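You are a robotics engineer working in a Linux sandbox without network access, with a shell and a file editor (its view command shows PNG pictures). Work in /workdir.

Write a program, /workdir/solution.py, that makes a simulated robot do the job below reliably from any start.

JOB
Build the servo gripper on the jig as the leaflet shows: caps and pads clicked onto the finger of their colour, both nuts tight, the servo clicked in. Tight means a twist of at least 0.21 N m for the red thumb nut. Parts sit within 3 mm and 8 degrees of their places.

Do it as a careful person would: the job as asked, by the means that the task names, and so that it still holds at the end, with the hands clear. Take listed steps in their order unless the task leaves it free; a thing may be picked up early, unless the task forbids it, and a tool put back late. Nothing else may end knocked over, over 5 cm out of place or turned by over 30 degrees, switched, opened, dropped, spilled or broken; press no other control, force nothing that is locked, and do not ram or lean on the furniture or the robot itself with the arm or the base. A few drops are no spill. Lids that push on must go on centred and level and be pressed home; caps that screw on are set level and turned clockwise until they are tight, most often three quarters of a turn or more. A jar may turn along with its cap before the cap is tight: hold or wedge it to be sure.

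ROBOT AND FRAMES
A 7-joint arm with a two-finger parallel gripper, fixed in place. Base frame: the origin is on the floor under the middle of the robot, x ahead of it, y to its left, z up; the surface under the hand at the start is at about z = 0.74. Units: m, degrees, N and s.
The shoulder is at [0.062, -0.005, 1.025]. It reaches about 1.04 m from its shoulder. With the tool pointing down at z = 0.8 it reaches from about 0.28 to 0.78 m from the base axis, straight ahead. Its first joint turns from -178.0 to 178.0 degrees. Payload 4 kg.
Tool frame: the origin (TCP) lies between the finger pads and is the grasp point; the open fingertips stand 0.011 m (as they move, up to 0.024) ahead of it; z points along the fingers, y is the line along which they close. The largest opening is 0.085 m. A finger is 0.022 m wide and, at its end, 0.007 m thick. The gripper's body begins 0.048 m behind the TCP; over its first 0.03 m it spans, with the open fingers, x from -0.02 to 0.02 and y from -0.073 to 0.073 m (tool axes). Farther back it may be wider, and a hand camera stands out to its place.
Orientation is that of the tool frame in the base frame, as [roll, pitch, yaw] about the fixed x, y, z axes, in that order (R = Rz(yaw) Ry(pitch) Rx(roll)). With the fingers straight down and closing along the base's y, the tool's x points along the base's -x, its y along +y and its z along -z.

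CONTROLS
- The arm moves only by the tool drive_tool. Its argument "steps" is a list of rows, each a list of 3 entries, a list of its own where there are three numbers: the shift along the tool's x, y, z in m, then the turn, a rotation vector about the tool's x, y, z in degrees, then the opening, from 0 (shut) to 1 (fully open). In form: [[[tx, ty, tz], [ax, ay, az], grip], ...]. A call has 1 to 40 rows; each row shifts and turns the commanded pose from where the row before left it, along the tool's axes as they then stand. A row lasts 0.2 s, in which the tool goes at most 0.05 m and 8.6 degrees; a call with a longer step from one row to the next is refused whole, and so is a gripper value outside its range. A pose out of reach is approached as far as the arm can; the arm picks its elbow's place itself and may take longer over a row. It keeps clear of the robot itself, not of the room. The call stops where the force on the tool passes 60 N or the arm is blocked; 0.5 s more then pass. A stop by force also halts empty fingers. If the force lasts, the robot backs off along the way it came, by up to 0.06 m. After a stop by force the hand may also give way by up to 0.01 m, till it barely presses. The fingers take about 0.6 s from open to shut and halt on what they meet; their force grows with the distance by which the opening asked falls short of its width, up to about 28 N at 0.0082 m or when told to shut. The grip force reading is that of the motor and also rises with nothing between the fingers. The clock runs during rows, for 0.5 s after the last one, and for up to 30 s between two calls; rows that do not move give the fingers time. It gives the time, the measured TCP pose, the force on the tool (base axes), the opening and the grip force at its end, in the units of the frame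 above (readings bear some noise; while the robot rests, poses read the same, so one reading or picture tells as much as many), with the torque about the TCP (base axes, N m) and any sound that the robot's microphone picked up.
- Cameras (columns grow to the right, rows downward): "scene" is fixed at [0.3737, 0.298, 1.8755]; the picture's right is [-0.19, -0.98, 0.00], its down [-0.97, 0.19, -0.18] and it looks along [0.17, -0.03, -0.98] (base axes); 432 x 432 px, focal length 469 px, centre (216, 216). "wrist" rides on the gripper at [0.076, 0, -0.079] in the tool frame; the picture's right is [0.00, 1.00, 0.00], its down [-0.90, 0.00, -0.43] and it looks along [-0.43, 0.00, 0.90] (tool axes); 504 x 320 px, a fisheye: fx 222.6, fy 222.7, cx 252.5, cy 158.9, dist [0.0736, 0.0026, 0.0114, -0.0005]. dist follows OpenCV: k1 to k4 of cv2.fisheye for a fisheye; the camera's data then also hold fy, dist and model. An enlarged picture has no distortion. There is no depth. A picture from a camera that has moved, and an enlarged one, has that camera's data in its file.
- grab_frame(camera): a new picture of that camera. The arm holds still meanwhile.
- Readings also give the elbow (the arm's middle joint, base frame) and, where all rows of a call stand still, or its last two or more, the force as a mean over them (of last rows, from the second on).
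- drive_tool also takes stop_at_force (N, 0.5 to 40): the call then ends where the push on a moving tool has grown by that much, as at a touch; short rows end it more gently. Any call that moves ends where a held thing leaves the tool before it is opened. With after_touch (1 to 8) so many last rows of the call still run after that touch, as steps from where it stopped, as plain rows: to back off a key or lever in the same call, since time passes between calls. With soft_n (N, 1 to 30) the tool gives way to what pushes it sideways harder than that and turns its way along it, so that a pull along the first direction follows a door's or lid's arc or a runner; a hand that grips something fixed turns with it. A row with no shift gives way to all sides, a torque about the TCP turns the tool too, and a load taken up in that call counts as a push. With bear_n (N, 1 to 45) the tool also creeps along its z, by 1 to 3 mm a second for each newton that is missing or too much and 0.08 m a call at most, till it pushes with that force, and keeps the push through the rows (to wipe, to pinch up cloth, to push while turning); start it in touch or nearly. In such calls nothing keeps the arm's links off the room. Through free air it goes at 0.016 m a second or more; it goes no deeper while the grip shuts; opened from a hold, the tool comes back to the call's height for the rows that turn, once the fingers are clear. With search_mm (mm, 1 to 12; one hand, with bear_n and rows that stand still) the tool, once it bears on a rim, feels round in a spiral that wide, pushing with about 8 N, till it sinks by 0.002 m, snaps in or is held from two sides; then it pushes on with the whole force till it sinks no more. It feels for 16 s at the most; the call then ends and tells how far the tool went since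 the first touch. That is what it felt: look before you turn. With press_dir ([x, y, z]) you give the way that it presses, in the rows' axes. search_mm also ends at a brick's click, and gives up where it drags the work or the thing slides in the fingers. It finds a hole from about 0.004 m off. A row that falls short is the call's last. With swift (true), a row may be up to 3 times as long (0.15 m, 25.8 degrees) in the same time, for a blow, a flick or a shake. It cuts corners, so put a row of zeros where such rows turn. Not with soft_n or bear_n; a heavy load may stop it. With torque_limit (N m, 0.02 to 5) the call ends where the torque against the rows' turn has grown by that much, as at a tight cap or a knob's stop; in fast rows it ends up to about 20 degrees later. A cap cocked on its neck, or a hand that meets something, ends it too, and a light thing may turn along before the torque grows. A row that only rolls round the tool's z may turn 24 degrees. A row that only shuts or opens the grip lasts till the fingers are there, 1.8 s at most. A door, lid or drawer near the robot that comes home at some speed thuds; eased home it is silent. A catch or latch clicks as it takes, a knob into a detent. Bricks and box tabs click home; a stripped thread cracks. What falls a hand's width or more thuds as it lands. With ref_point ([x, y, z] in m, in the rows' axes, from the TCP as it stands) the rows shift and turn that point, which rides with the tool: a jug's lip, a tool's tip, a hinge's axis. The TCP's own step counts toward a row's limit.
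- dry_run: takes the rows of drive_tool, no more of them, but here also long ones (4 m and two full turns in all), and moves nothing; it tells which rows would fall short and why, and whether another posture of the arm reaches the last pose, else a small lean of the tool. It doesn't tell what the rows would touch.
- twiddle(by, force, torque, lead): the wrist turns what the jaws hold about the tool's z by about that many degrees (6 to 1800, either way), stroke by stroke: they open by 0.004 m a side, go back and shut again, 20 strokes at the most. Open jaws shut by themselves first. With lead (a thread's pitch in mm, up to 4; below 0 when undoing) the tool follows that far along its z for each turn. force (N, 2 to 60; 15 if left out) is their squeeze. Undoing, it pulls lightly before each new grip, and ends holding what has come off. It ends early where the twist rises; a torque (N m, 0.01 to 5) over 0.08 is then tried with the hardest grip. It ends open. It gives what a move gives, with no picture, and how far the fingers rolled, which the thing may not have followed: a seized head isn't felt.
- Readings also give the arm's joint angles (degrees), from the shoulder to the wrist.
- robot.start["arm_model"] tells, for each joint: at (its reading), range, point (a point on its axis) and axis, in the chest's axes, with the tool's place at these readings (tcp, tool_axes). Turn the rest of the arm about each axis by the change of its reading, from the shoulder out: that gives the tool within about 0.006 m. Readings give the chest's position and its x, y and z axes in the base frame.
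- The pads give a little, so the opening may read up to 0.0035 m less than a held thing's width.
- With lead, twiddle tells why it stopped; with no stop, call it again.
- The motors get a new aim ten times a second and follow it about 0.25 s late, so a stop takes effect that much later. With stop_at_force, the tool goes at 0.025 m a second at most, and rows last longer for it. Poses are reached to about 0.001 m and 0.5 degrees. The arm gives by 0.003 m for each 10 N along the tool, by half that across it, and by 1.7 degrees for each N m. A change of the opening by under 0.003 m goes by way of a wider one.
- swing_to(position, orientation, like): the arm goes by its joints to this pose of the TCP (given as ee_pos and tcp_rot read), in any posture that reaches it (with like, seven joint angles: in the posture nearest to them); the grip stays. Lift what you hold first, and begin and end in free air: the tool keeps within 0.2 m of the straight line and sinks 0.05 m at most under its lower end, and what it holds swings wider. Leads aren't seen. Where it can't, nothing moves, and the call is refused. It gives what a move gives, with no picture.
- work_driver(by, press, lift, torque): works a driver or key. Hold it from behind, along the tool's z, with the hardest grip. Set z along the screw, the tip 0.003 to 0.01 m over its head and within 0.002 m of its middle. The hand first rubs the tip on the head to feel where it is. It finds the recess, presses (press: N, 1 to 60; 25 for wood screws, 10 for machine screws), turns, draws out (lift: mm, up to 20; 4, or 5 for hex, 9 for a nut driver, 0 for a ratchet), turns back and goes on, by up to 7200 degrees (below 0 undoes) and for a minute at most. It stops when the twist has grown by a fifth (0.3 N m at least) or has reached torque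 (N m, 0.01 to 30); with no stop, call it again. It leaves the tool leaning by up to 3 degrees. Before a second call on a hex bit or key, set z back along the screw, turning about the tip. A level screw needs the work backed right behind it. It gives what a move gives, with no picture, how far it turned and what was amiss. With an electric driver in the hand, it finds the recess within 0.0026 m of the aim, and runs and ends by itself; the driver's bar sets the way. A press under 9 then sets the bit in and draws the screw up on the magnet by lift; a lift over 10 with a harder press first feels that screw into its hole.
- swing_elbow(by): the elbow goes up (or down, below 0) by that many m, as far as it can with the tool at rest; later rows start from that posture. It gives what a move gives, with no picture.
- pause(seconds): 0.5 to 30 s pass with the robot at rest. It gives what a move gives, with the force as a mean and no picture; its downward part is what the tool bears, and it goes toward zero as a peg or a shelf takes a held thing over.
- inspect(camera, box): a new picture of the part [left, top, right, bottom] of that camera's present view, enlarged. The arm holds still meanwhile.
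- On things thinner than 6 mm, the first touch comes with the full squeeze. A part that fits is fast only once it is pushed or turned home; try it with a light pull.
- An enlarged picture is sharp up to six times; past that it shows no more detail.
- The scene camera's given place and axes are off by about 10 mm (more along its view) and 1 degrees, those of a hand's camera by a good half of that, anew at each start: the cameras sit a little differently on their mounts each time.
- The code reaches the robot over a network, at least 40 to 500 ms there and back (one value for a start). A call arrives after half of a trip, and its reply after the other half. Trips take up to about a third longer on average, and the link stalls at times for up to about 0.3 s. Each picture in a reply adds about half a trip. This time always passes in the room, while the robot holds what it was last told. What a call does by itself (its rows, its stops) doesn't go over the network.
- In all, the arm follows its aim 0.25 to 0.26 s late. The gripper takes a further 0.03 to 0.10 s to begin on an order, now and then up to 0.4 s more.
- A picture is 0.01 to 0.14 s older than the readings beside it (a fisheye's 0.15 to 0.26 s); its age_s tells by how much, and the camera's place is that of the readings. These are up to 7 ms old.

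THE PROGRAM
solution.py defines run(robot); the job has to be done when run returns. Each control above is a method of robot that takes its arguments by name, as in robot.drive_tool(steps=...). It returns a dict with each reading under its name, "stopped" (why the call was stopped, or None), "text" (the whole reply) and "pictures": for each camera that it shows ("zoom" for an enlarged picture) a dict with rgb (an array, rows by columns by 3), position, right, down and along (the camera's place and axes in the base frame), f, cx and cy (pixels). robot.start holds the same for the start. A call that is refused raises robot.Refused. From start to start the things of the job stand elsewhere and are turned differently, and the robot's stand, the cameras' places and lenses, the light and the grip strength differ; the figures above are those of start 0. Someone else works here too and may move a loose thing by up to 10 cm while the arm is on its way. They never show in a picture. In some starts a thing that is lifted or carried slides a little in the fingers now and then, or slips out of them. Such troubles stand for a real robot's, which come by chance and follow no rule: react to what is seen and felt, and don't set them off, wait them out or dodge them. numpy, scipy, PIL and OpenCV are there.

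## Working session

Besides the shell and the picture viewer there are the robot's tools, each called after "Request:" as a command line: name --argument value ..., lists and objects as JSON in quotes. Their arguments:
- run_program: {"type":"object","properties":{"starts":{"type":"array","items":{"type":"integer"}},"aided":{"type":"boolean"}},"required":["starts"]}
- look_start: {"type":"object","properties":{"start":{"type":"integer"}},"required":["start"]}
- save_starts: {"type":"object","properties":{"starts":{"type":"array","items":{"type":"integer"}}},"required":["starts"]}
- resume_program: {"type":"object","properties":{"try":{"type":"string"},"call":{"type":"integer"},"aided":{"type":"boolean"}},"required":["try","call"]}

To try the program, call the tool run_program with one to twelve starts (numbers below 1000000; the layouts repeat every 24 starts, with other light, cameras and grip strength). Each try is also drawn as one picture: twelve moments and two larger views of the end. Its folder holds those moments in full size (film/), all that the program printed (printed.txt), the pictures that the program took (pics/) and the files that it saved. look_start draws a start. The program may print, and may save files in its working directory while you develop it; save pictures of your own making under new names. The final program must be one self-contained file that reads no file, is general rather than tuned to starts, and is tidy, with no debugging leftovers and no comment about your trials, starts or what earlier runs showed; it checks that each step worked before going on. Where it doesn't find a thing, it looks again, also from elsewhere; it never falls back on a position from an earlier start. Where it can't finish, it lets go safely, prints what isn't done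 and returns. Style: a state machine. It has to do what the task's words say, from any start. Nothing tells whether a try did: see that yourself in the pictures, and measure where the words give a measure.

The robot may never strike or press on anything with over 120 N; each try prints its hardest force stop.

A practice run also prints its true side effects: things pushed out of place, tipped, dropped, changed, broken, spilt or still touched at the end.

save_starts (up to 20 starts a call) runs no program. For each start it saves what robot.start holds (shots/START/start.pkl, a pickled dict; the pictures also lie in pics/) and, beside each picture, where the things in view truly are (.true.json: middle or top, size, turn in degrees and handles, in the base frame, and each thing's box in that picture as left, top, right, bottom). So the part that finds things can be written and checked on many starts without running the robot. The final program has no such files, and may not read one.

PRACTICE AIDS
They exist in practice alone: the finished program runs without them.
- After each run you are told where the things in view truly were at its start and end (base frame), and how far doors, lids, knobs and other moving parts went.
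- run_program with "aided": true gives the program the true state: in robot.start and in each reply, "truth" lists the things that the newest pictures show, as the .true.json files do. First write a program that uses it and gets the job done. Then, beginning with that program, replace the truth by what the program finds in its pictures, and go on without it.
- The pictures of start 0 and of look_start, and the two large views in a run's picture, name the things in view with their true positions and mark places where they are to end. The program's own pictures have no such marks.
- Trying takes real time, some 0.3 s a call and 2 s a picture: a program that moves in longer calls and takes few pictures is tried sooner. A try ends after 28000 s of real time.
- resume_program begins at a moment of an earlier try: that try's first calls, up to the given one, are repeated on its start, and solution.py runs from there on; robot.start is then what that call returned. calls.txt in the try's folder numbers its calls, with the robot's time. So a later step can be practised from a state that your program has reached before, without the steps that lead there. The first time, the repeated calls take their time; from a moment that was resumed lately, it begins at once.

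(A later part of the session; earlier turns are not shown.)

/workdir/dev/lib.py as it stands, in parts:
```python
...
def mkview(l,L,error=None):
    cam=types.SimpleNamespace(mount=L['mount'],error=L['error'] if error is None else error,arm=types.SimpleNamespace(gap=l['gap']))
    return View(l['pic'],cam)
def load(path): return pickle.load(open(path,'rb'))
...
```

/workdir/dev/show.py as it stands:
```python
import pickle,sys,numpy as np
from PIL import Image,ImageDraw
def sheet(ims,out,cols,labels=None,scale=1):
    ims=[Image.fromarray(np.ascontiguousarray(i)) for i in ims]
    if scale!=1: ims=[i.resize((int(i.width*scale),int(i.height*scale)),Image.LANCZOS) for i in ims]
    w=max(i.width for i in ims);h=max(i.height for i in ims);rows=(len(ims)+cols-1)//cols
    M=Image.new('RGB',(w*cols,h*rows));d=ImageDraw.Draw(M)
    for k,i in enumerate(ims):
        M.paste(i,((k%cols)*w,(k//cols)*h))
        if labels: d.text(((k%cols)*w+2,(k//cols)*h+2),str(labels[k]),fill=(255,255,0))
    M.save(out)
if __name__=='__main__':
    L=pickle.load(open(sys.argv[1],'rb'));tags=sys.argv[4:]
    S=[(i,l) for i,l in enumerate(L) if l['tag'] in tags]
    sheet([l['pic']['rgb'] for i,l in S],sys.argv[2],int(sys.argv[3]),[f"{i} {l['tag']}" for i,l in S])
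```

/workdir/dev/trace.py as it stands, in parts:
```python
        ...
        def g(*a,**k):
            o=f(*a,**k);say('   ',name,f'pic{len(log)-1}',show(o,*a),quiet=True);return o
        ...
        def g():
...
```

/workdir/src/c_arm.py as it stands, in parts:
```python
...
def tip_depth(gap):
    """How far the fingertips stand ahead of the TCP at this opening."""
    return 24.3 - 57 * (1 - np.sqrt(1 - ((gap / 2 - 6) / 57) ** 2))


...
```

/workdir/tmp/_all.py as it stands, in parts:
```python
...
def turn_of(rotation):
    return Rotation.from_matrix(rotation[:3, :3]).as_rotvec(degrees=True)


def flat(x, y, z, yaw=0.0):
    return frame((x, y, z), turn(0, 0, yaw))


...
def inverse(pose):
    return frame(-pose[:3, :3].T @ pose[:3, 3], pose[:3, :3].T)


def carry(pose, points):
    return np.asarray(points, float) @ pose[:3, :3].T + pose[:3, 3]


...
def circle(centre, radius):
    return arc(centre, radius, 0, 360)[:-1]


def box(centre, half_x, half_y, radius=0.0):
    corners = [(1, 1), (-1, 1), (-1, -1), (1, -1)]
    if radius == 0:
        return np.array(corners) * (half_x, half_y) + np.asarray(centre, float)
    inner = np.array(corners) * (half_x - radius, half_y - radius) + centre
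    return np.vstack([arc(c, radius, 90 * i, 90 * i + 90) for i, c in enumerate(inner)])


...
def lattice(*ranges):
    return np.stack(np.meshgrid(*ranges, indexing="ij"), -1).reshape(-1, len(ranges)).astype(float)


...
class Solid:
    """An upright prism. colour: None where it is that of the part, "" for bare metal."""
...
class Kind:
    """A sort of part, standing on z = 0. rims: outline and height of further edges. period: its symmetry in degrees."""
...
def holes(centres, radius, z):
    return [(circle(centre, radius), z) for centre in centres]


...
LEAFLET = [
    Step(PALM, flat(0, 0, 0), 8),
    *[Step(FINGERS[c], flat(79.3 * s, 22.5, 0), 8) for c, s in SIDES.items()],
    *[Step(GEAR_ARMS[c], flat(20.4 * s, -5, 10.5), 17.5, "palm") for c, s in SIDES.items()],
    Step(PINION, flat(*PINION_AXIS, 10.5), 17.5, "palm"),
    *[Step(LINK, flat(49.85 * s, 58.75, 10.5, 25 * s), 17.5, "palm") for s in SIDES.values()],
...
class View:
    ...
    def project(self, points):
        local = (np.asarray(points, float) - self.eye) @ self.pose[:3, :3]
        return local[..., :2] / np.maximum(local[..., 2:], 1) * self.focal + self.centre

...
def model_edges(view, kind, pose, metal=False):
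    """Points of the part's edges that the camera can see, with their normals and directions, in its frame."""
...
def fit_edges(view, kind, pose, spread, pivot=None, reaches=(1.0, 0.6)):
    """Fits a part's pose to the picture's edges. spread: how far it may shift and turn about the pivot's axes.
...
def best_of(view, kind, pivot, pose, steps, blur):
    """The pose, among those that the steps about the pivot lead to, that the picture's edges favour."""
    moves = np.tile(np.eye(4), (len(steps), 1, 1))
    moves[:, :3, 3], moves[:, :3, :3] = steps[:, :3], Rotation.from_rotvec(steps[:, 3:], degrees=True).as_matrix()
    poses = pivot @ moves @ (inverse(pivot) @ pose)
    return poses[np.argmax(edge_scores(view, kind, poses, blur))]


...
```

```bash
cd /workdir && sed -n '/^== 10/,/^== 11/p;/^== 15/,/^== 16/p' runs/012_start2/detail.txt | grep -v "^  [a-z_]*$" | cut -c1-135; sed -n '/^== 6/,/^== 7/p' runs/012_start2/detail.txt | grep -v "^  [a-z_]*$" | sed -n '19,34p'| cut -c1-135; grep "held_pose\|locate" runs/012_start2/detail.txt | cut -c1-120
```

```text
== 10 green cap call 335 clock 613.9 real 703 q [29. 59.  1. 47. -0. 76. 16.]
   #336 618s d16 F[-0.3 0.3 -0.1] Tz 0.02 g85.3 at[640 -16 841] aim[-0.3 0.1 0.8 0.0 -0.2 0.0] q7 8 
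   #337 620s pause F[-0.8 0.6 0.4] Tz 0.03 g85.3 at[640 -16 841] aim[-0.1 0.2 0.5 0.0 -0.2 0.0] q7 8 
    settle pic51 share 0.86 score 0.90 at 284.38 -90.25 moved 0.4
  pick builds=True cost 0.0 lean 0 twist 2 open 26 hold [0 0]
   #339 622s d5 F[0.1 0.1 0.2] Tz 0.00 g26.4 rel[0.2 -0.1 -74.2 0.0 -0.2 0.2] aim[0.2 -0.1 0.8 0.0 -0.2 0.2] q7 8 
   #340 626s d12 F[0.1 -0.2 0.1] Tz 0.00 g26.4 rel[-0.1 1.0 -15.5 0.0 -0.2 0.2] aim[0.0 0.0 0.0 0.0 -0.2 0.2] q7 9 
   #341 626s d1 F[-0.2 0.1 0.0] Tz 0.04 g26.4 rel[-0.5 -0.4 -16.7 0.0 -0.2 0.2] aim[-0.5 -0.4 -0.6 0.0 -0.2 0.2] q7 8 
   #342 629s d7 F[0.5 -0.1 -0.7] Tz 0.00 g26.4 rel[-0.0 -0.3 0.1 0.0 -0.2 0.2] aim[-0.0 -0.3 0.1 0.0 -0.2 0.2] q7 9 
   #343 630s d1 F[-0.1 0.2 -0.5] Tz 0.02 g16.1 rel[0.2 -0.5 -0.3 0.0 -0.2 0.2] aim[0.2 -0.5 -0.3 0.0 -0.2 0.2] q7 9 
   #344 632s d4 F[-0.2 -0.1 0.3] Tz 0.00 g16.1 rel[0.1 -0.7 -25.4 0.0 -0.2 0.2] aim[0.1 -0.7 -0.4 0.0 -0.2 0.2] q7 8 
   #345 636s d19 F[0.6 0.8 -0.9] Tz 0.01 g16.1 at[465 325 816] aim[1.6 -0.9 -0.7 0.2 -0.3 0.2] q7 6 
   #346 637s pause F[-1.6 0.0 0.2] Tz -0.01 g16.1 at[465 325 816] aim[1.6 -0.9 -0.7 0.2 -0.3 0.2] q7 6 
    held_pose pic52 share 0.93 mid-shift(tool) -1.28 -0.24 1.39 turn -0.07 0.25 0.95 gap 16.1
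   #348 640s d4 F[0.4 0.5 0.1] Tz 0.02 g16.1 rel[1.8 -0.1 -9.0 0.1 -0.0 0.1] aim[0.0 0.0 0.0 0.1 -0.0 0.1] q7 7 
   #349 641s d2 F[0.3 0.6 0.0] Tz 0.01 g16.1 rel[-1.3 -0.6 -10.4 0.1 -0.0 0.1] aim[0.0 0.0 0.0 0.1 -0.0 0.1] q7 7 
   #350 642s d2 F[1.3 0.1 -0.3] Tz 0.04 g16.1 rel[0.6 0.6 -9.1 0.1 -0.0 0.1] aim[0.0 0.0 0.0 0.1 -0.0 0.1] q7 7 
   #351 643s d1 F[0.5 -0.8 -0.3] Tz 0.01 g16.1 rel[-0.6 0.3 -8.7 0.1 -0.1 0.2] aim[0.0 0.0 0.0 0.1 -0.1 0.2] q7 7 
   #352 644s d1 F[0.3 -1.0 0.3] Tz -0.01 g16.1 rel[0.1 -1.4 -10.3 0.1 -0.0 0.1] aim[0.2 -1.4 -0.8 0.1 -0.0 0.1] q7 7 
   #353 646s d5 F[-1.4 0.0 0.5] Tz 0.00 g16.1 rel[0.2 0.3 -5.3 0.1 -0.0 0.1] aim[0.2 0.3 -1.3 0.1 -0.0 0.1] q7 7 
   #354 647s d3 F[-0.9 -0.4 0.4] Tz -0.05 g16.1 rel[0.4 0.4 -4.4 0.1 -0.1 0.1] aim[0.0 0.0 0.0 0.0 0.0 0.0] q7 7 STOP3
   #355 649s d5 F[-0.4 0.4 -0.4] Tz 0.01 g16.1 rel[0.7 -0.4 -18.6 0.1 -0.0 0.1] aim[0.4 -0.7 0.9 0.0 0.1 -0.0] q7 7 
   #356 650s pause F[0.0 -0.3 0.0] Tz -0.02 g16.1 at[466 325 815] aim[0.4 -0.6 1.1 0.0 0.1 -0.0] q7 7 
    held_pose pic53 share 0.97 mid-shift(tool) -0.62 0.02 0.77 turn -0.02 -0.73 0.50 gap 16.1
   #358 652s d4 F[0.1 -0.1 -0.3] Tz -0.03 g16.1 rel[0.3 -1.3 -8.7 0.1 -0.2 0.1] aim[0.0 0.0 0.0 0.1 -0.2 0.1] q7 7 
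   #359 654s d2 F[0.2 0.1 -0.4] Tz -0.04 g16.1 rel[0.5 0.9 -9.2 0.1 -0.2 0.1] aim[0.0 0.0 0.0 0.1 -0.2 0.1] q7 7 
   #360 654s d1 F[-0.4 -0.2 -0.2] Tz 0.02 g16.1 rel[-0.5 0.1 -9.9 0.1 -0.2 0.1] aim[0.0 0.0 0.0 0.1 -0.2 0.1] q7 7 
   #361 656s d1 F[-0.1 -1.1 0.4] Tz -0.02 g16.1 rel[-0.5 0.2 -9.7 0.1 -0.2 0.1] aim[0.0 0.0 0.0 0.1 -0.2 0.1] q7 7 
   #362 656s d1 F[0.3 -0.2 -0.2] Tz 0.00 g16.1 rel[0.3 -0.6 -9.9 0.1 -0.2 0.1] aim[0.2 -0.5 -0.4 0.1 -0.2 0.1] q7 7 
   #363 658s d5 F[0.2 -1.0 1.5] Tz 0.00 g16.1 rel[0.8 -0.3 -4.9 0.1 -0.1 0.1] aim[0.7 -0.3 -0.9 0.1 -0.1 0.1] q7 7 
   #364 660s d3 F[-0.5 0.0 2.5] Tz -0.01 g16.1 rel[0.6 -0.5 -4.9 0.1 -0.2 0.1] aim[0.0 0.0 0.0 0.0 0.0 0.0] q7 7 STOP3
   #365 665s d3 F[0.3 0.4 0.5] Tz 0.01 g16.1 rel[-2.2 1.7 2.0 0.1 0.1 -0.3] aim[0.0 0.0 0.0 0.0 0.0 0.0] q7 8 the tool went since the f
   #366 667s d6 F[-5.4 -4.9 13.7] Tz 0.01 g16.1 rel[-1.6 1.4 2.3 0.0 -0.2 -0.2] aim[-1.6 1.4 -7.7 0.0 -0.2 -0.2] q7 7 
   #367 668s d3 F[-0.4 -2.1 1.6] Tz -0.02 g16.1 rel[-1.6 1.1 2.3 0.0 -0.2 -0.3] aim[-1.5 1.1 -0.0 0.0 -0.2 -0.3] q7 7 
   #368 670s d1 F[-0.4 0.1 -0.5] Tz -0.01 g26.3 rel[0.6 0.2 2.1 0.0 -0.3 -0.3] aim[0.6 0.2 -0.2 0.0 -0.3 -0.3] q7 7 
   #369 672s d6 F[-0.2 0.2 -0.2] Tz 0.00 g26.3 rel[1.4 -1.0 -57.2 0.0 0.0 -0.2] aim[1.2 -0.9 0.5 0.0 0.0 -0.2] q7 7 
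   #370 673s d1 F[-0.1 0.9 0.2] Tz 0.01 g85.4 at[466 326 855] aim[0.9 -0.8 0.9 0.0 -0.1 -0.2] q7 7 
    locate green cap pic54 share 0.87 off -0.0 -0.6 -0.0 -0.0 -0.0 -4.8
== 11 green cap call 371 clock 673.1 real 778 q [38. 39. -1. 87.  0. 53.  7.]
== 15 spacer call 474 clock 847.5 real 941 q [34. 49.  5. 68. -4. 64.  0.]
   #475 852s d17 F[0.1 0.4 0.1] Tz -0.01 g85.2 at[760 -6 843] aim[0.6 -0.5 -0.8 0.0 -0.1 -0.2] q7 6 
   #476 854s pause F[0.2 -0.1 0.2] Tz 0.00 g85.2 at[760 -6 843] aim[0.5 -0.5 -0.8 0.0 -0.1 -0.2] q7 6 
    settle pic68 share 0.88 score 0.86 at 375.41 14.95 moved 0.8
  pick builds=False cost 20.4 lean 12 twist 1 open 26 hold [0 0]
   #478 856s d5 F[0.0 0.0 0.1] Tz 0.00 g26.5 rel[0.6 -0.3 -75.8 0.0 -0.1 -0.2] aim[0.6 -0.3 -0.8 0.0 -0.1 -0.2] q7 7 
   #479 859s d12 F[-0.4 -1.4 -0.4] Tz -0.02 g26.5 rel[0.4 -0.3 -15.5 0.0 -0.2 -0.2] aim[0.4 -0.3 0.0 0.0 -0.2 -0.2] q7 7 
   #480 862s d7 F[0.4 0.0 -0.4] Tz -0.05 g26.5 rel[0.3 -1.5 0.7 0.0 -0.1 -0.2] aim[0.3 -1.5 0.7 0.0 -0.1 -0.2] q7 7 
   #481 863s d1 F[-0.8 0.1 0.1] Tz 0.02 g16.2 rel[0.2 -0.7 0.6 0.0 -0.1 -0.1] aim[0.2 -0.7 0.6 0.0 -0.1 -0.1] q7 7 
   #482 864s d4 F[0.5 -0.5 -0.2] Tz -0.02 g16.2 rel[6.3 -0.9 -24.9 0.0 -0.1 -0.2] aim[1.1 -0.9 -0.4 0.0 -0.1 -0.2] q7 8 
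   #483 867s d8 F[-0.1 -0.3 -0.4] Tz 0.03 g16.2 at[712 59 794] aim[0.5 -0.8 -0.3 0.1 0.1 0.2] q7 9 
   #484 869s d5 F[0.5 0.3 0.6] Tz 0.00 g16.2 at[711 59 772] aim[-0.2 -1.1 -0.2 0.1 0.1 0.2] q7 9 
   #485 871s d4 F[-0.1 0.1 1.2] Tz -0.03 g16.2 at[712 59 768] aim[0.6 -0.9 -0.7 0.1 0.1 0.2] q7 9 
   #486 872s d1 F[0.3 -0.1 0.2] Tz -0.05 g28.7 at[712 59 768] aim[0.6 -0.9 -0.6 0.1 0.1 0.2] q7 9 
   #487 874s d5 F[0.3 0.0 0.7] Tz 0.02 g28.7 at[696 57 840] aim[-0.2 -0.5 0.3 0.1 0.1 0.2] q7 8 
   #488 876s d8 F[0.0 0.6 -0.2] Tz 0.00 g85.4 at[716 60 843] aim[-0.1 -0.7 -1.3 0.1 0.2 -0.1] q7 6 
   #489 878s pause F[-0.2 -0.1 0.5] Tz 0.02 g85.4 at[716 60 843] aim[0.0 -0.7 -1.5 0.1 0.2 -0.1] q7 6 
    settle pic69 share 0.75 score 1.00 at 284.51 15.71 moved 0.9
  pick builds=True cost 0.0 lean 0 twist -0 open 26 hold [0 0]
   #491 880s d5 F[0.2 -0.1 0.0] Tz -0.01 g25.9 rel[-0.2 -1.2 -76.4 0.2 0.2 0.0] aim[-0.2 -1.2 -1.4 0.2 0.2 0.0] q7 4 
   #492 883s d12 F[-0.7 0.4 -0.2] Tz 0.01 g25.9 rel[-0.6 -0.7 -15.0 0.2 0.2 0.0] aim[-0.6 -0.7 0.5 0.2 0.2 0.0] q7 5 
   #493 885s d7 F[0.5 -0.5 0.1] Tz 0.06 g25.9 rel[0.1 -0.2 -0.0 0.2 0.2 0.0] aim[0.1 -0.2 -0.0 0.2 0.2 0.0] q7 5 
   #494 886s d1 F[0.3 -0.4 -0.9] Tz -0.01 g15.7 rel[0.1 -0.2 0.1 0.2 0.2 0.0] aim[0.1 -0.2 0.1 0.2 0.2 0.0] q7 5 
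   #495 888s d4 F[-0.1 -0.1 -1.0] Tz 0.02 g15.7 rel[-0.3 -0.4 -26.2 0.2 0.2 0.0] aim[-0.3 -0.4 -1.2 0.2 0.2 0.0] q7 5 
   #496 892s d17 F[-0.6 0.0 -0.3] Tz 0.00 g15.7 at[449 196 824] aim[1.1 -0.4 0.3 -0.0 -0.2 0.1] q7 6 
   #497 894s pause F[-0.7 0.2 0.1] Tz 0.01 g15.7 at[449 196 825] aim[1.1 -0.4 0.2 -0.0 -0.2 0.1] q7 6 
    held_pose pic70 share 0.63 mid-shift(tool) -0.01 -0.16 0.32 turn -0.07 1.80 1.01 gap 15.7
   #499 896s d4 F[0.1 -0.1 0.5] Tz 0.01 g15.7 rel[-0.4 0.2 -30.8 0.0 0.3 0.2] aim[0.0 0.0 0.0 0.0 0.3 0.2] q7 7 
   #500 896s d1 F[-0.5 0.8 0.3] Tz 0.00 g15.7 rel[-1.7 -0.3 -28.5 0.0 0.2 0.2] aim[0.0 0.0 0.0 0.0 0.2 0.2] q7 7 
   #501 898s d2 F[0.3 1.0 0.2] Tz -0.01 g15.7 rel[-1.1 0.0 -31.4 0.0 0.3 0.2] aim[0.0 0.0 0.0 0.0 0.3 0.2] q7 7 
   #502 899s d1 F[-1.1 -0.3 -0.1] Tz 0.03 g15.7 rel[0.6 -0.7 -29.5 0.0 0.2 0.2] aim[0.0 0.0 0.0 0.0 0.2 0.2] q7 7 
   #503 900s d2 F[0.0 -1.0 -0.1] Tz 0.03 g15.7 rel[-1.8 -0.1 -30.7 0.0 0.3 0.2] aim[-1.0 0.1 -0.7 0.0 0.3 0.2] q7 7 
   #504 902s d5 F[0.5 -1.2 3.6] Tz 0.01 g15.7 rel[-1.3 -0.2 -26.4 -0.2 0.3 0.2] aim[-0.1 -0.0 -1.9 -0.2 0.3 0.2] q7 7 
   #505 904s d5 F[0.4 0.9 0.3] Tz -0.01 g15.7 rel[-2.9 -0.0 -39.8 0.0 0.2 0.2] aim[-1.2 0.2 0.1 0.0 0.2 0.2] q7 7 
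   #506 905s pause F[-0.8 0.7 -0.3] Tz 0.01 g15.7 at[448 195 825] aim[-1.3 0.2 0.4 0.0 0.2 0.2] q7 7 
    held_pose pic71 share 0.62 mid-shift(tool) -0.18 -0.05 0.20 turn -0.03 -0.03 0.50 gap 15.7
   #508 907s d4 F[0.4 -0.7 0.7] Tz 0.01 g15.7 rel[-1.2 -0.1 -29.8 -0.0 0.2 0.2] aim[-0.3 0.1 0.2 -0.0 0.2 0.2] q7 8 
   #509 909s d5 F[0.1 0.1 -0.2] Tz -0.05 g15.7 rel[-1.1 0.3 -23.7 -0.0 0.2 0.2] aim[-0.4 0.4 0.8 -0.0 0.2 0.2] q7 8 
   #510 912s d14 F[-3.3 -3.2 4.4] Tz -0.01 g15.7 rel[-0.2 0.5 0.5 -0.0 0.1 0.2] aim[-0.3 0.5 -1.5 -0.0 0.1 0.2] q7 8 
   #511 913s d1 F[-2.4 -1.0 0.6] Tz -0.01 g15.7 rel[-0.1 0.7 0.5 -0.0 0.1 0.2] aim[-0.1 0.7 -0.0 -0.0 0.1 0.2] q7 8 
   #512 914s d1 F[0.3 0.0 0.1] Tz -0.04 g25.6 rel[1.3 0.4 0.6 -0.0 0.1 0.2] aim[1.2 0.4 0.1 -0.0 0.1 0.2] q7 8 
   #513 916s d6 F[0.0 0.0 -0.1] Tz -0.01 g25.6 rel[-0.4 -0.2 -59.0 -0.0 0.1 0.2] aim[1.2 0.1 0.5 -0.0 0.1 0.2] q7 7 
   #514 918s d1 F[0.3 -0.8 0.2] Tz -0.02 g85.1 at[450 196 844] aim[1.1 0.1 0.6 -0.0 0.1 0.2] q7 7 
    locate spacer pic72 share 0.71 off 0.3 -0.8 -0.0 0.0 -0.0 -3.8
== 16 cover call 515 clock 918.0 real 1012 q [ 28.  32.   3. 104.  -2.  46.   7.]
  pick builds=True cost 2.3 lean 0 twist -67 open 28 hold [0 0]
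   #192 355s d5 F[0.6 0.1 0.7] Tz -0.03 g28.1 rel[0.3 -0.0 -74.9 0.2 -0.0 -0.2] aim[0.3 -0.0 0.1 0.2 -0.0 -0.2] q7 -57 
   #193 359s d13 F[0.1 -0.9 0.2] Tz -0.01 g28.1 rel[0.1 1.1 -13.9 0.2 -0.0 -0.2] aim[0.0 0.0 0.0 0.2 -0.0 -0.2] q7 -56 
   #194 360s d1 F[1.2 -0.4 0.5] Tz 0.03 g28.1 rel[-0.2 0.2 -14.0 0.2 -0.0 -0.2] aim[-0.2 0.2 0.5 0.2 -0.0 -0.2] q7 -57 
   #195 362s d6 F[0.2 0.7 -0.3] Tz 0.01 g28.1 rel[-0.8 -1.6 -0.3 0.2 -0.0 -0.2] aim[-0.8 -1.6 -0.3 0.2 -0.0 -0.2] q7 -57 
   #196 363s d1 F[0.6 0.6 0.9] Tz 0.00 g17.7 rel[-0.9 -1.3 -0.2 0.2 -0.0 -0.2] aim[-0.9 -1.3 -0.2 0.2 -0.0 -0.2] q7 -57 
   #197 364s d4 F[-0.8 0.1 -0.4] Tz 0.01 g17.7 rel[0.3 -1.8 -26.0 0.3 -0.0 -0.2] aim[0.3 -1.8 -1.0 0.3 -0.0 -0.2] q7 -57 
   #198 368s d23 F[0.8 -1.3 0.1] Tz 0.03 g0.1 at[505 362 813] aim[0.0 0.0 0.0 0.0 0.0 0.0] q7 37 stopped in row 17: the held thing left
   #199 370s d3 F[0.3 0.3 0.6] Tz -0.01 g0.1 at[504 363 875] aim[0.5 -0.8 -1.3 -0.0 0.1 0.1] q7 37 
   #200 371s d1 F[0.3 0.7 -0.5] Tz -0.01 g85.0 at[504 363 874] aim[0.5 -0.7 -0.9 0.1 0.0 0.1] q7 37 
   #202 376s d11 F[-0.1 0.0 -0.7] Tz -0.02 g85.0 at[467 394 840] aim[0.1 -1.4 0.7 0.2 -0.0 -0.2] q7 -7 
   #203 377s pause F[0.7 0.6 0.2] Tz 0.02 g85.0 at[467 393 840] aim[0.1 -1.2 0.5 0.2 0.1 -0.2] q7 -7 
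    settle pic34 share 0.79 score 0.84 at -123.62 96.37 moved 1.5
  pick builds=True cost 11.7 lean 0 twist -11 open 21 hold [-12   0]
   #205 380s d5 F[0.0 0.2 0.6] Tz -0.03 g20.9 rel[-0.0 -0.0 -75.2 0.2 0.0 0.1] aim[-0.0 -0.0 -0.2 0.2 0.0 0.1] q7 -8 
   #206 383s d13 F[0.1 0.4 -0.1] Tz 0.00 g20.9 rel[-0.6 -1.2 -13.9 0.2 0.0 0.1] aim[0.0 0.0 0.0 0.2 0.0 0.1] q7 -8 
    held_pose pic14 share 0.97 mid-shift(tool) 1.06 -0.20 0.34 turn -0.09 0.07 0.02 gap 55.9
    locate palm pic15 share 0.80 off -0.8 0.8 0.0 0.0 0.0 0.1
    held_pose pic17 share 0.83 mid-shift(tool) -0.50 0.11 1.08 turn 0.07 -0.95 -0.43 gap 19.8
    locate green finger pic18 share 0.72 off -0.9 -0.1 -0.0 0.0 0.0 -0.2
    held_pose pic20 share 0.89 mid-shift(tool) 0.12 -0.34 0.30 turn 0.12 -0.42 -0.09 gap 20.0
    locate orange finger pic21 share 0.83 off -0.1 0.6 -0.0 0.0 0.0 0.1
    held_pose pic23 share 0.72 mid-shift(tool) -0.34 -0.30 0.24 turn -0.17 -0.06 0.07 gap 17.9
    locate green gear arm pic24 share 0.85 off -0.2 -1.2 -0.0 0.0 -0.0 0.0
    held_pose pic26 share 0.80 mid-shift(tool) -0.13 -0.21 0.04 turn -0.03 -0.14 0.13 gap 18.2
    locate orange gear arm pic27 share 0.88 off 0.5 0.5 0.0 -0.0 0.0 -0.3
    held_pose pic29 share 0.80 mid-shift(tool) -0.09 -0.38 0.17 turn -0.04 0.84 0.34 gap 14.1
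    locate pinion pic30 share 0.78 off 0.1 -0.4 0.0 0.0 -0.0 0.3
    held_pose pic35 share 0.72 mid-shift(tool) -0.03 -0.05 0.21 turn 0.03 -0.25 -0.00 gap 18.1
    locate link pic36 share 0.82 off 1.2 0.3 -0.0 0.0 -0.0 -0.1
    held_pose pic39 share 0.82 mid-shift(tool) 0.04 -0.23 0.58 turn 0.06 -0.03 0.32 gap 18.1
    locate link pic40 share 0.88 off 0.4 -0.2 -0.0 0.0 0.0 -0.0
    held_pose pic45 share 0.85 mid-shift(tool) 1.92 0.46 -0.03 turn 0.07 -1.86 0.57 gap 15.4
    locate green pad pic46 share 0.74 off 0.5 -0.6 -0.0 -0.0 -0.0 0.3
    held_pose pic49 share 1.00 mid-shift(tool) -0.54 -0.00 1.23 turn 0.02 0.98 0.53 gap 16.2
    locate orange pad pic50 share 0.67 off 0.0 -0.5 -0.0 0.0 0.0 0.4
    held_pose pic52 share 0.93 mid-shift(tool) -1.28 -0.24 1.39 turn -0.07 0.25 0.95 gap 16.1
    held_pose pic53 share 0.97 mid-shift(tool) -0.62 0.02 0.77 turn -0.02 -0.73 0.50 gap 16.1
    locate green cap pic54 share 0.87 off -0.0 -0.6 -0.0 -0.0 -0.0 -4.8
    held_pose pic56 share 0.69 mid-shift(tool) 0.20 -0.32 1.00 turn -0.05 -0.17 0.99 gap 16.1
    locate green cap pic57 share 0.77 off 0.3 -0.0 0.0 -0.0 -0.0 0.2
    held_pose pic59 share 0.91 mid-shift(tool) -1.45 -0.27 1.42 turn 0.12 -1.24 0.79 gap 16.0
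    locate orange cap pic60 share 0.72 off 0.6 -0.2 -0.0 -0.0 0.0 -4.8
    held_pose pic63 share 0.97 mid-shift(tool) -1.24 -0.21 1.24 turn 0.16 -1.66 -0.98 gap 16.1
    locate orange cap pic64 share 0.83 off 0.0 0.3 -0.0 -0.0 0.0 -1.4
    held_pose pic66 share 0.63 mid-shift(tool) 0.08 -0.38 0.14 turn 0.13 1.75 -1.02 gap 16.0
    locate spacer pic67 share 0.68 off -0.1 0.0 -0.0 -0.0 -0.0 -1.3
    held_pose pic70 share 0.63 mid-shift(tool) -0.01 -0.16 0.32 turn -0.07 1.80 1.01 gap 15.7
    held_pose pic71 share 0.62 mid-shift(tool) -0.18 -0.05 0.20 turn -0.03 -0.03 0.50 gap 15.7
    locate spacer pic72 share 0.71 off 0.3 -0.8 -0.0 0.0 -0.0 -3.8
    held_pose pic74 share 0.78 mid-shift(tool) -0.33 -0.18 0.11 turn 0.17 -0.14 0.01 gap 56.0
    locate cover pic75 share 0.87 off 0.4 0.1 -0.0 0.0 0.0 0.0
    held_pose pic77 share 0.62 mid-shift(tool) 0.16 -0.27 -0.15 turn -0.08 -0.12 0.46 gap 28.1
    locate thumb nut pic78 share 0.65 off -0.4 0.1 0.0 -0.0 0.0 4.8
    held_pose pic81 share 0.63 mid-shift(tool) 0.10 -0.25 -0.04 turn -0.28 -0.01 0.40 gap 27.8
    locate thumb nut pic82 share 0.69 off 0.4 -0.8 0.0 -0.0 0.0 6.5
    held_pose pic84 share 0.90 mid-shift(tool) 0.00 -0.33 0.95 turn 0.09 1.07 0.13 gap 27.9
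    held_pose pic85 share 0.91 mid-shift(tool) -0.02 0.02 0.08 turn 0.02 0.05 0.03 gap 27.9
    locate servo pic86 share 0.70 off 0.1 0.0 -0.0 0.0 0.0 0.1
```

```bash
cd /workdir && cat > tmp/d3.py <<'E'
exec(open('/workdir/dev/lib.py').read())
L=load('runs/012_start2/log.pkl');ims=[]
for i in map(int,sys.argv[1:]):
    l=L['log'][i];v=mkview(l,L);kind=LEAFLET[l['step']].kind
    pose=v.tool@l['grip'] if l['tag']=='align' else l['place']
    pts,_=model_edges(v,kind,pose);px=v.project(carry(pose,pts))
    lo=np.maximum(px.min(0)-30,0).astype(int);hi=(px.max(0)+30).astype(int);s=520/max(hi-lo)
    im=cv2.resize(np.uint8(v.rgb)[lo[1]:hi[1],lo[0]:hi[0]],None,fx=s,fy=s,interpolation=cv2.INTER_CUBIC)
    im=np.uint8(255*(im/255)**0.7)
    for p in (px-lo+0.5)*s-0.5: cv2.circle(im,tuple(np.rint(p).astype(int)),1,(255,0,255),-1)
    c=np.zeros((520,520,3),np.uint8);c[:im.shape[0],:im.shape[1]]=im[:520,:520];ims.append(c)
cv2.imwrite('tmp/a.png',np.vstack([np.hstack(ims[k:k+3]) for k in range(0,len(ims),3)])[...,::-1])
E
python3 tmp/d3.py 52 59 60 45 49 84
```

```text
(no output)
```

View /workdir/tmp/a.png

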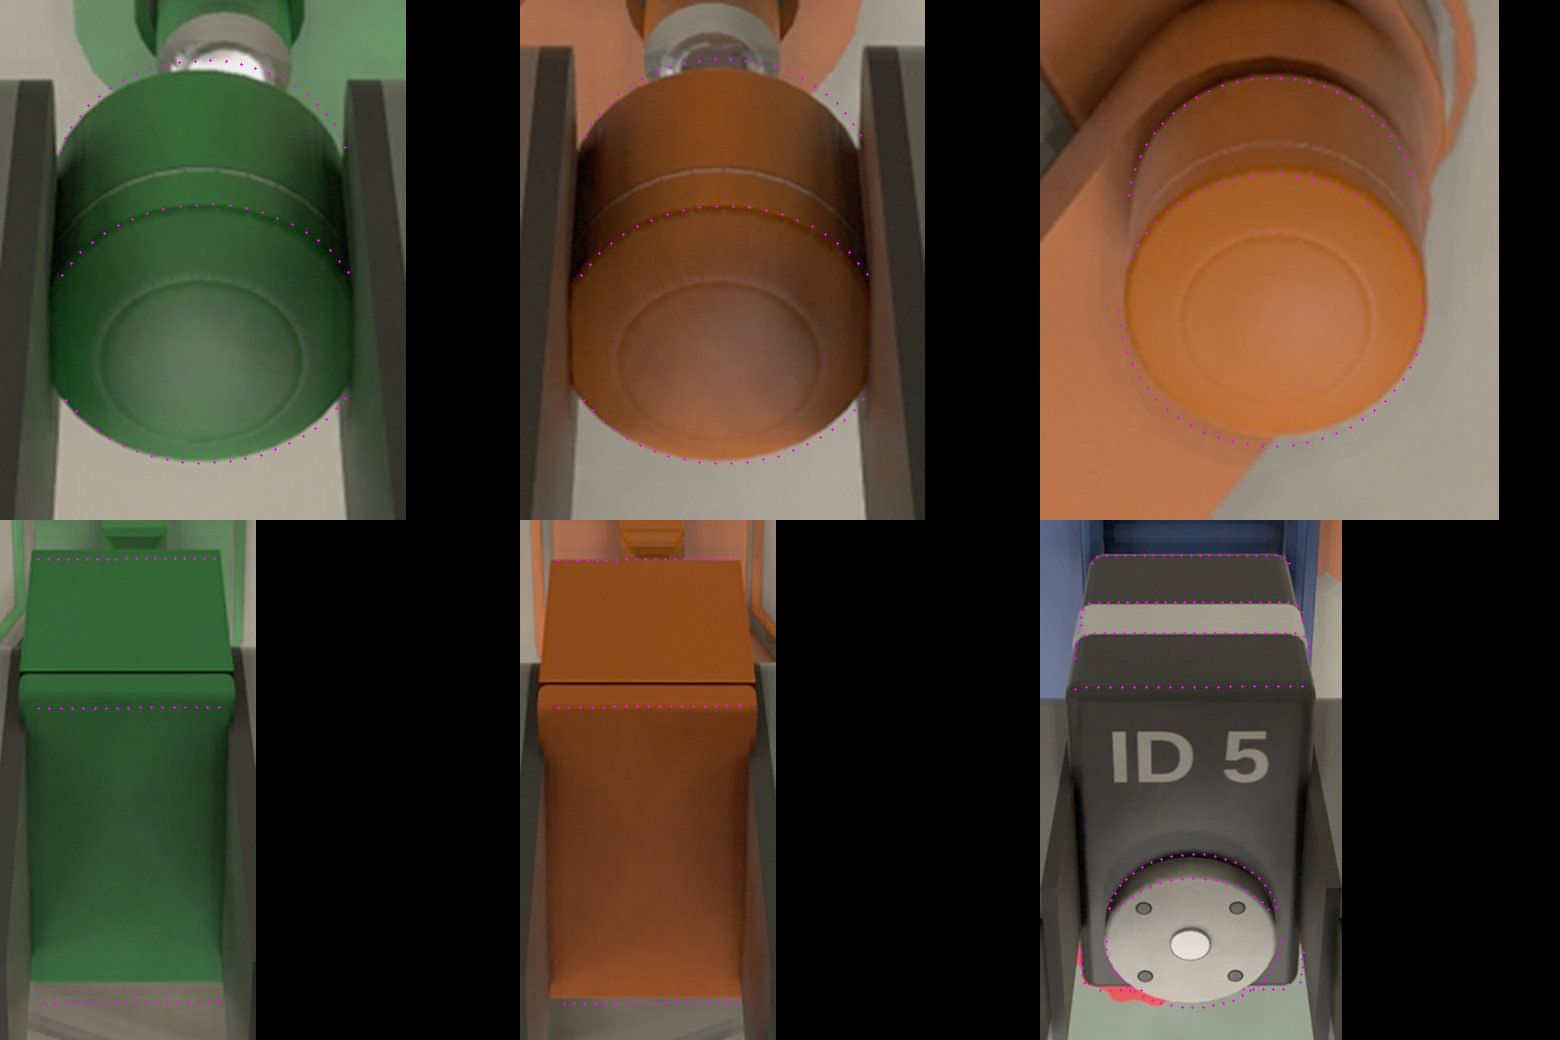

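```bash
cd /workdir && cat > tmp/d4.py <<'E'
exec(open('/workdir/dev/lib.py').read())
data=[]
for r in ('012_start0','012_start1','012_start2','011_start0','009_start0'):
    L=load(f'runs/{r}/log.pkl')
    for i,l in enumerate(L['log']):
        if l['tag']=='align' and l['gap']>5 and not (i and L['log'][i-1]['tag']=='align'): data.append((r,i,LEAFLET[l['step']].kind,mkview(l,L),l['grip']))
def fit(v,kind,grip,spread):
    pivot=v.tool@flat(0,0,tip_depth(v.gap)-5);pose=v.tool@grip
    spin = 8 if 0 < kind.period < 90 else 1
    pose=best_of(v,kind,pivot,pose,lattice(np.arange(-2,2.1,0.5),(-0.5,0,0.5),0,0,0,np.linspace(-spin,spin,9)),0.35)
    p,s=fit_edges(v,kind,pose,(*spread,spin),pivot);g=inverse(v.tool)@p
    return np.r_[carry(g,kind.middle)-carry(grip,kind.middle),turn_of(g@inverse(grip))[1],s]
def show(name,kind=None):
    for sp in ((3,.5,.05,.3,.1),(3,.5,3,.3,.1),(3,.5,3,.3,3)):
        R=np.array([fit(v,kind or k,g,sp) for r,i,k,v,g in data if name in k.name])
        A=np.array([r.startswith('012') for r,i,k,v,g in data if name in k.name])
        print(f'{name:8s} n{len(R)} z{sp[2]} t{sp[4]} x012 {R[A,0].mean():.2f}±{R[A,0].std():.2f} y {R[:,1].mean():.2f} z {R[:,2].mean():.2f}±{R[:,2].std():.2f} tilt {R[:,3].mean():.2f}±{R[:,3].std():.2f} share {R[:,4].mean():.2f}')
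if __name__=='__main__':
    for n in 'palm finger gear pinion link pad cap spacer cover nut servo'.split(): show(n)
    for r,lo,hi in ((8,0.8,12.2),(7.85,0.5,12.3),(8,1.0,12.0)):
        print(r,lo,hi);show('cap',Kind('cap','green',[Solid(circle((0,0),r),lo,hi)],[],period=0))
    for hi in (20.3,19.8):
        print(hi);show('pad',Kind('pad','green',[Solid(box((0,0),8,14),0,hi)],[],[(box((0,0),8,14),17)],period=180))
E
python3 tmp/d4.py
```

```text
palm     n4 z0.05 t0.1 x012 0.26±0.57 y -0.16 z 0.06±0.02 tilt -0.02±0.08 share 0.88
palm     n4 z3 t0.1 x012 0.27±0.56 y -0.16 z 0.44±0.19 tilt -0.03±0.05 share 0.91
palm     n4 z3 t3 x012 0.27±0.56 y -0.17 z 0.44±0.19 tilt -0.07±0.08 share 0.91
finger   n6 z0.05 t0.1 x012 0.42±0.17 y -0.20 z 0.09±0.08 tilt -0.05±0.02 share 0.82
finger   n6 z3 t0.1 x012 -0.06±0.60 y -0.25 z 0.70±0.83 tilt -0.02±0.03 share 0.85
finger   n6 z3 t3 x012 -0.08±0.68 y -0.25 z 0.70±0.73 tilt -0.50±0.48 share 0.86
gear     n6 z0.05 t0.1 x012 -0.04±0.21 y -0.22 z 0.01±0.01 tilt 0.02±0.03 share 0.81
gear     n6 z3 t0.1 x012 -0.17±0.24 y -0.22 z 0.22±0.23 tilt -0.02±0.01 share 0.79
gear     n6 z3 t3 x012 -0.30±0.31 y -0.22 z 0.35±0.26 tilt -0.19±0.16 share 0.79
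pinion   n3 z0.05 t0.1 x012 0.16±0.30 y -0.29 z 0.00±0.00 tilt 0.04±0.00 share 0.76
pinion   n3 z3 t0.1 x012 -0.10±0.29 y -0.31 z 0.10±0.44 tilt 0.04±0.00 share 0.78
pinion   n3 z3 t3 x012 -0.31±0.24 y -0.28 z 0.68±0.56 tilt 1.01±0.06 share 0.80
link     n6 z0.05 t0.1 x012 0.10±0.16 y -0.23 z 0.02±0.01 tilt 0.08±0.05 share 0.78
link     n6 z3 t0.1 x012 -0.14±0.18 y -0.23 z 0.76±0.30 tilt -0.01±0.01 share 0.77
link     n6 z3 t3 x012 -0.32±0.20 y -0.23 z 0.99±0.31 tilt -0.29±0.12 share 0.76
pad      n4 z0.05 t0.1 x012 0.62±0.67 y -0.21 z 0.01±0.02 tilt -0.01±0.10 share 0.57
pad      n4 z3 t0.1 x012 -0.98±0.07 y -0.17 z 1.17±1.71 tilt 0.00±0.11 share 0.97
pad      n4 z3 t3 x012 -0.86±0.11 y -0.29 z 2.04±0.71 tilt -0.63±1.55 share 0.98
cap      n8 z0.05 t0.1 x012 0.07±0.56 y -0.31 z 0.01±0.00 tilt -0.01±0.02 share 0.67
cap      n8 z3 t0.1 x012 -2.20±0.32 y -0.24 z 2.74±0.32 tilt -0.03±0.02 share 0.88
cap      n8 z3 t3 x012 -2.20±0.28 y -0.26 z 2.71±0.36 tilt -1.27±0.61 share 0.92
spacer   n4 z0.05 t0.1 x012 -0.12±0.06 y -0.29 z 0.01±0.00 tilt 0.04±0.00 share 0.61
spacer   n4 z3 t0.1 x012 -2.15±0.08 y -0.25 z 2.31±0.51 tilt 0.00±0.01 share 0.67
spacer   n4 z3 t3 x012 -1.15±0.06 y -0.26 z 1.79±0.29 tilt 0.51±0.81 share 0.67
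cover    n1 z0.05 t0.1 x012 -0.35±0.00 y -0.16 z 0.02±0.00 tilt -0.06±0.00 share 0.77
cover    n1 z3 t0.1 x012 -0.34±0.00 y -0.17 z 0.09±0.00 tilt -0.07±0.00 share 0.78
cover    n1 z3 t3 x012 -0.33±0.00 y -0.18 z 0.12±0.00 tilt -0.15±0.00 share 0.79
nut      n3 z0.05 t0.1 x012 0.08±0.00 y -0.30 z 0.00±0.01 tilt 0.01±0.02 share 0.60
nut      n3 z3 t0.1 x012 0.24±0.09 y -0.30 z 0.19±0.56 tilt 0.01±0.01 share 0.60
nut      n3 z3 t3 x012 0.36±0.07 y -0.30 z 0.15±0.67 tilt 0.07±0.15 share 0.61
servo    n1 z0.05 t0.1 x012 0.08±0.00 y -0.37 z 0.03±0.00 tilt 0.08±0.00 share 0.70
servo    n1 z3 t0.1 x012 -0.93±0.00 y -0.33 z 1.52±0.00 tilt 0.05±0.00 share 0.79
servo    n1 z3 t3 x012 -0.10±0.00 y -0.32 z 1.10±0.00 tilt 1.08±0.00 share 0.89
8 0.8 12.2
cap      n8 z0.05 t0.1 x012 0.11±0.40 y -0.28 z -0.00±0.01 tilt 0.04±0.01 share 0.90
cap      n8 z3 t0.1 x012 0.17±0.22 y -0.28 z 0.02±0.39 tilt 0.04±0.01 share 0.89
cap      n8 z3 t3 x012 0.33±0.22 y -0.28 z -0.03±0.40 tilt 0.59±0.20 share 0.89
7.85 0.5 12.3
cap      n8 z0.05 t0.1 x012 0.13±0.40 y -0.27 z -0.01±0.01 tilt -0.02±0.01 share 0.93
cap      n8 z3 t0.1 x012 0.56±0.25 y -0.28 z -0.63±0.34 tilt -0.02±0.01 share 0.93
cap      n8 z3 t3 x012 0.53±0.21 y -0.28 z -0.63±0.38 tilt -0.20±0.73 share 0.92
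8 1.0 12.0
cap      n8 z0.05 t0.1 x012 -0.01±0.44 y -0.28 z -0.01±0.00 tilt 0.04±0.01 share 0.82
cap      n8 z3 t0.1 x012 0.98±0.23 y -0.29 z -1.01±0.41 tilt 0.06±0.01 share 0.90
cap      n8 z3 t3 x012 1.25±0.20 y -0.29 z -1.11±0.44 tilt 1.35±0.19 share 0.90
20.3
pad      n4 z0.05 t0.1 x012 0.20±0.67 y -0.65 z 0.01±0.00 tilt 0.14±0.04 share 0.61
pad      n4 z3 t0.1 x012 -0.90±0.71 y -0.60 z 1.40±0.78 tilt 0.12±0.03 share 0.75
pad      n4 z3 t3 x012 0.32±0.06 y -0.63 z 0.47±0.78 tilt 1.63±0.24 share 0.93
19.8
pad      n4 z0.05 t0.1 x012 0.07±0.64 y -0.38 z 0.00±0.01 tilt 0.14±0.09 share 0.82
pad      n4 z3 t0.1 x012 -0.32±0.05 y -0.39 z 0.55±0.84 tilt 0.11±0.02 share 0.73
pad      n4 z3 t3 x012 1.03±0.09 y -0.43 z -0.76±0.78 tilt 1.40±0.23 share 0.98
```

```bash
cd /workdir && cat > tmp/d5.py <<'E'
__name__='x'
exec(open('/workdir/tmp/d4.py').read())
def ev(name,kind):
    R=np.array([fit(v,kind,g,(3,.5,3,.3,3)) for r,i,k,v,g in data if name in k.name]);A=np.array([r.startswith('012') for r,i,k,v,g in data if name in k.name])
    return f"x {R[A,0].mean():.2f} y {R[:,1].mean():.2f} z {R[:,2].mean():.2f}±{R[:,2].std():.2f} tilt {R[:,3].mean():.2f}±{R[:,3].std():.2f} share {R[:,4].mean():.2f}"
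for seam in (16.6,17,17.4):
  for d,top in ((0.4,20.6),(0.7,20.9),(0.6,20.5)):
    print('pad',seam,d,top,ev('pad',Kind('pad','green',[Solid(box((0,0),8,14),0,seam),Solid(box((0,0),8-d,14-d),top-1,top)],[],period=180)))
for lo in (0.3,0.6):
  for r,hi in ((7.9,12),(7.7,12),(8,11.7)):
    for h in (3.6,4.2):
      print('spacer',lo,r,hi,h,ev('spacer',Kind('s','white',[Solid(circle((0,0),r),lo,hi)],[],holes([(0,0)],h,12),period=0)))
E
python3 tmp/d5.py; python3 tmp/d3.py 66 70 67 29 35 77
```

```text
pad 16.6 0.4 20.6 x 0.56 y -0.34 z 0.19±0.74 tilt 2.29±0.20 share 0.95
pad 16.6 0.7 20.9 x 0.20 y -0.23 z 0.19±0.76 tilt 0.80±1.07 share 0.76
pad 16.6 0.6 20.5 x 0.87 y -0.25 z -0.54±0.73 tilt 1.89±0.24 share 0.97
pad 17 0.4 20.6 x 0.44 y -0.40 z 0.19±0.77 tilt 1.57±0.31 share 0.97
pad 17 0.7 20.9 x 0.26 y -0.20 z 0.19±0.75 tilt 0.96±0.60 share 0.92
pad 17 0.6 20.5 x 0.75 y -0.27 z -0.55±0.76 tilt 1.21±0.49 share 0.95
pad 17.4 0.4 20.6 x 0.45 y -0.43 z 0.16±0.76 tilt 1.04±0.37 share 0.99
pad 17.4 0.7 20.9 x 0.28 y -0.20 z 0.15±0.75 tilt 0.74±0.20 share 0.91
pad 17.4 0.6 20.5 x 0.76 y -0.30 z -0.59±0.76 tilt 0.67±0.27 share 0.97
spacer 0.3 7.9 12 3.6 x 0.21 y -0.29 z -0.19±0.19 tilt 1.01±0.47 share 0.69
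spacer 0.3 7.9 12 4.2 x -0.02 y -0.29 z 0.09±0.26 tilt 1.20±0.35 share 0.96
spacer 0.3 7.7 12 3.6 x 1.65 y -0.29 z -2.23±0.26 tilt 0.42±0.43 share 0.70
spacer 0.3 7.7 12 4.2 x 1.39 y -0.29 z -1.82±0.27 tilt 0.78±0.26 share 0.94
spacer 0.3 8 11.7 3.6 x 0.39 y -0.29 z -0.39±0.07 tilt 2.05±0.56 share 0.79
spacer 0.3 8 11.7 4.2 x -0.23 y -0.28 z 0.39±0.21 tilt 1.87±0.55 share 0.96
spacer 0.6 7.9 12 3.6 x 0.93 y -0.30 z -0.89±0.14 tilt 1.61±0.51 share 0.70
spacer 0.6 7.9 12 4.2 x 0.68 y -0.29 z -0.56±0.21 tilt 1.81±0.38 share 0.96
spacer 0.6 7.7 12 3.6 x 2.30 y -0.30 z -2.85±0.20 tilt 1.00±0.44 share 0.71
spacer 0.6 7.7 12 4.2 x 2.01 y -0.30 z -2.41±0.24 tilt 1.37±0.30 share 0.95
spacer 0.6 8 11.7 3.6 x 1.21 y -0.30 z -1.18±0.12 tilt 2.65±0.64 share 0.78
spacer 0.6 8 11.7 4.2 x 0.43 y -0.29 z -0.22±0.22 tilt 2.52±0.60 share 0.95
```

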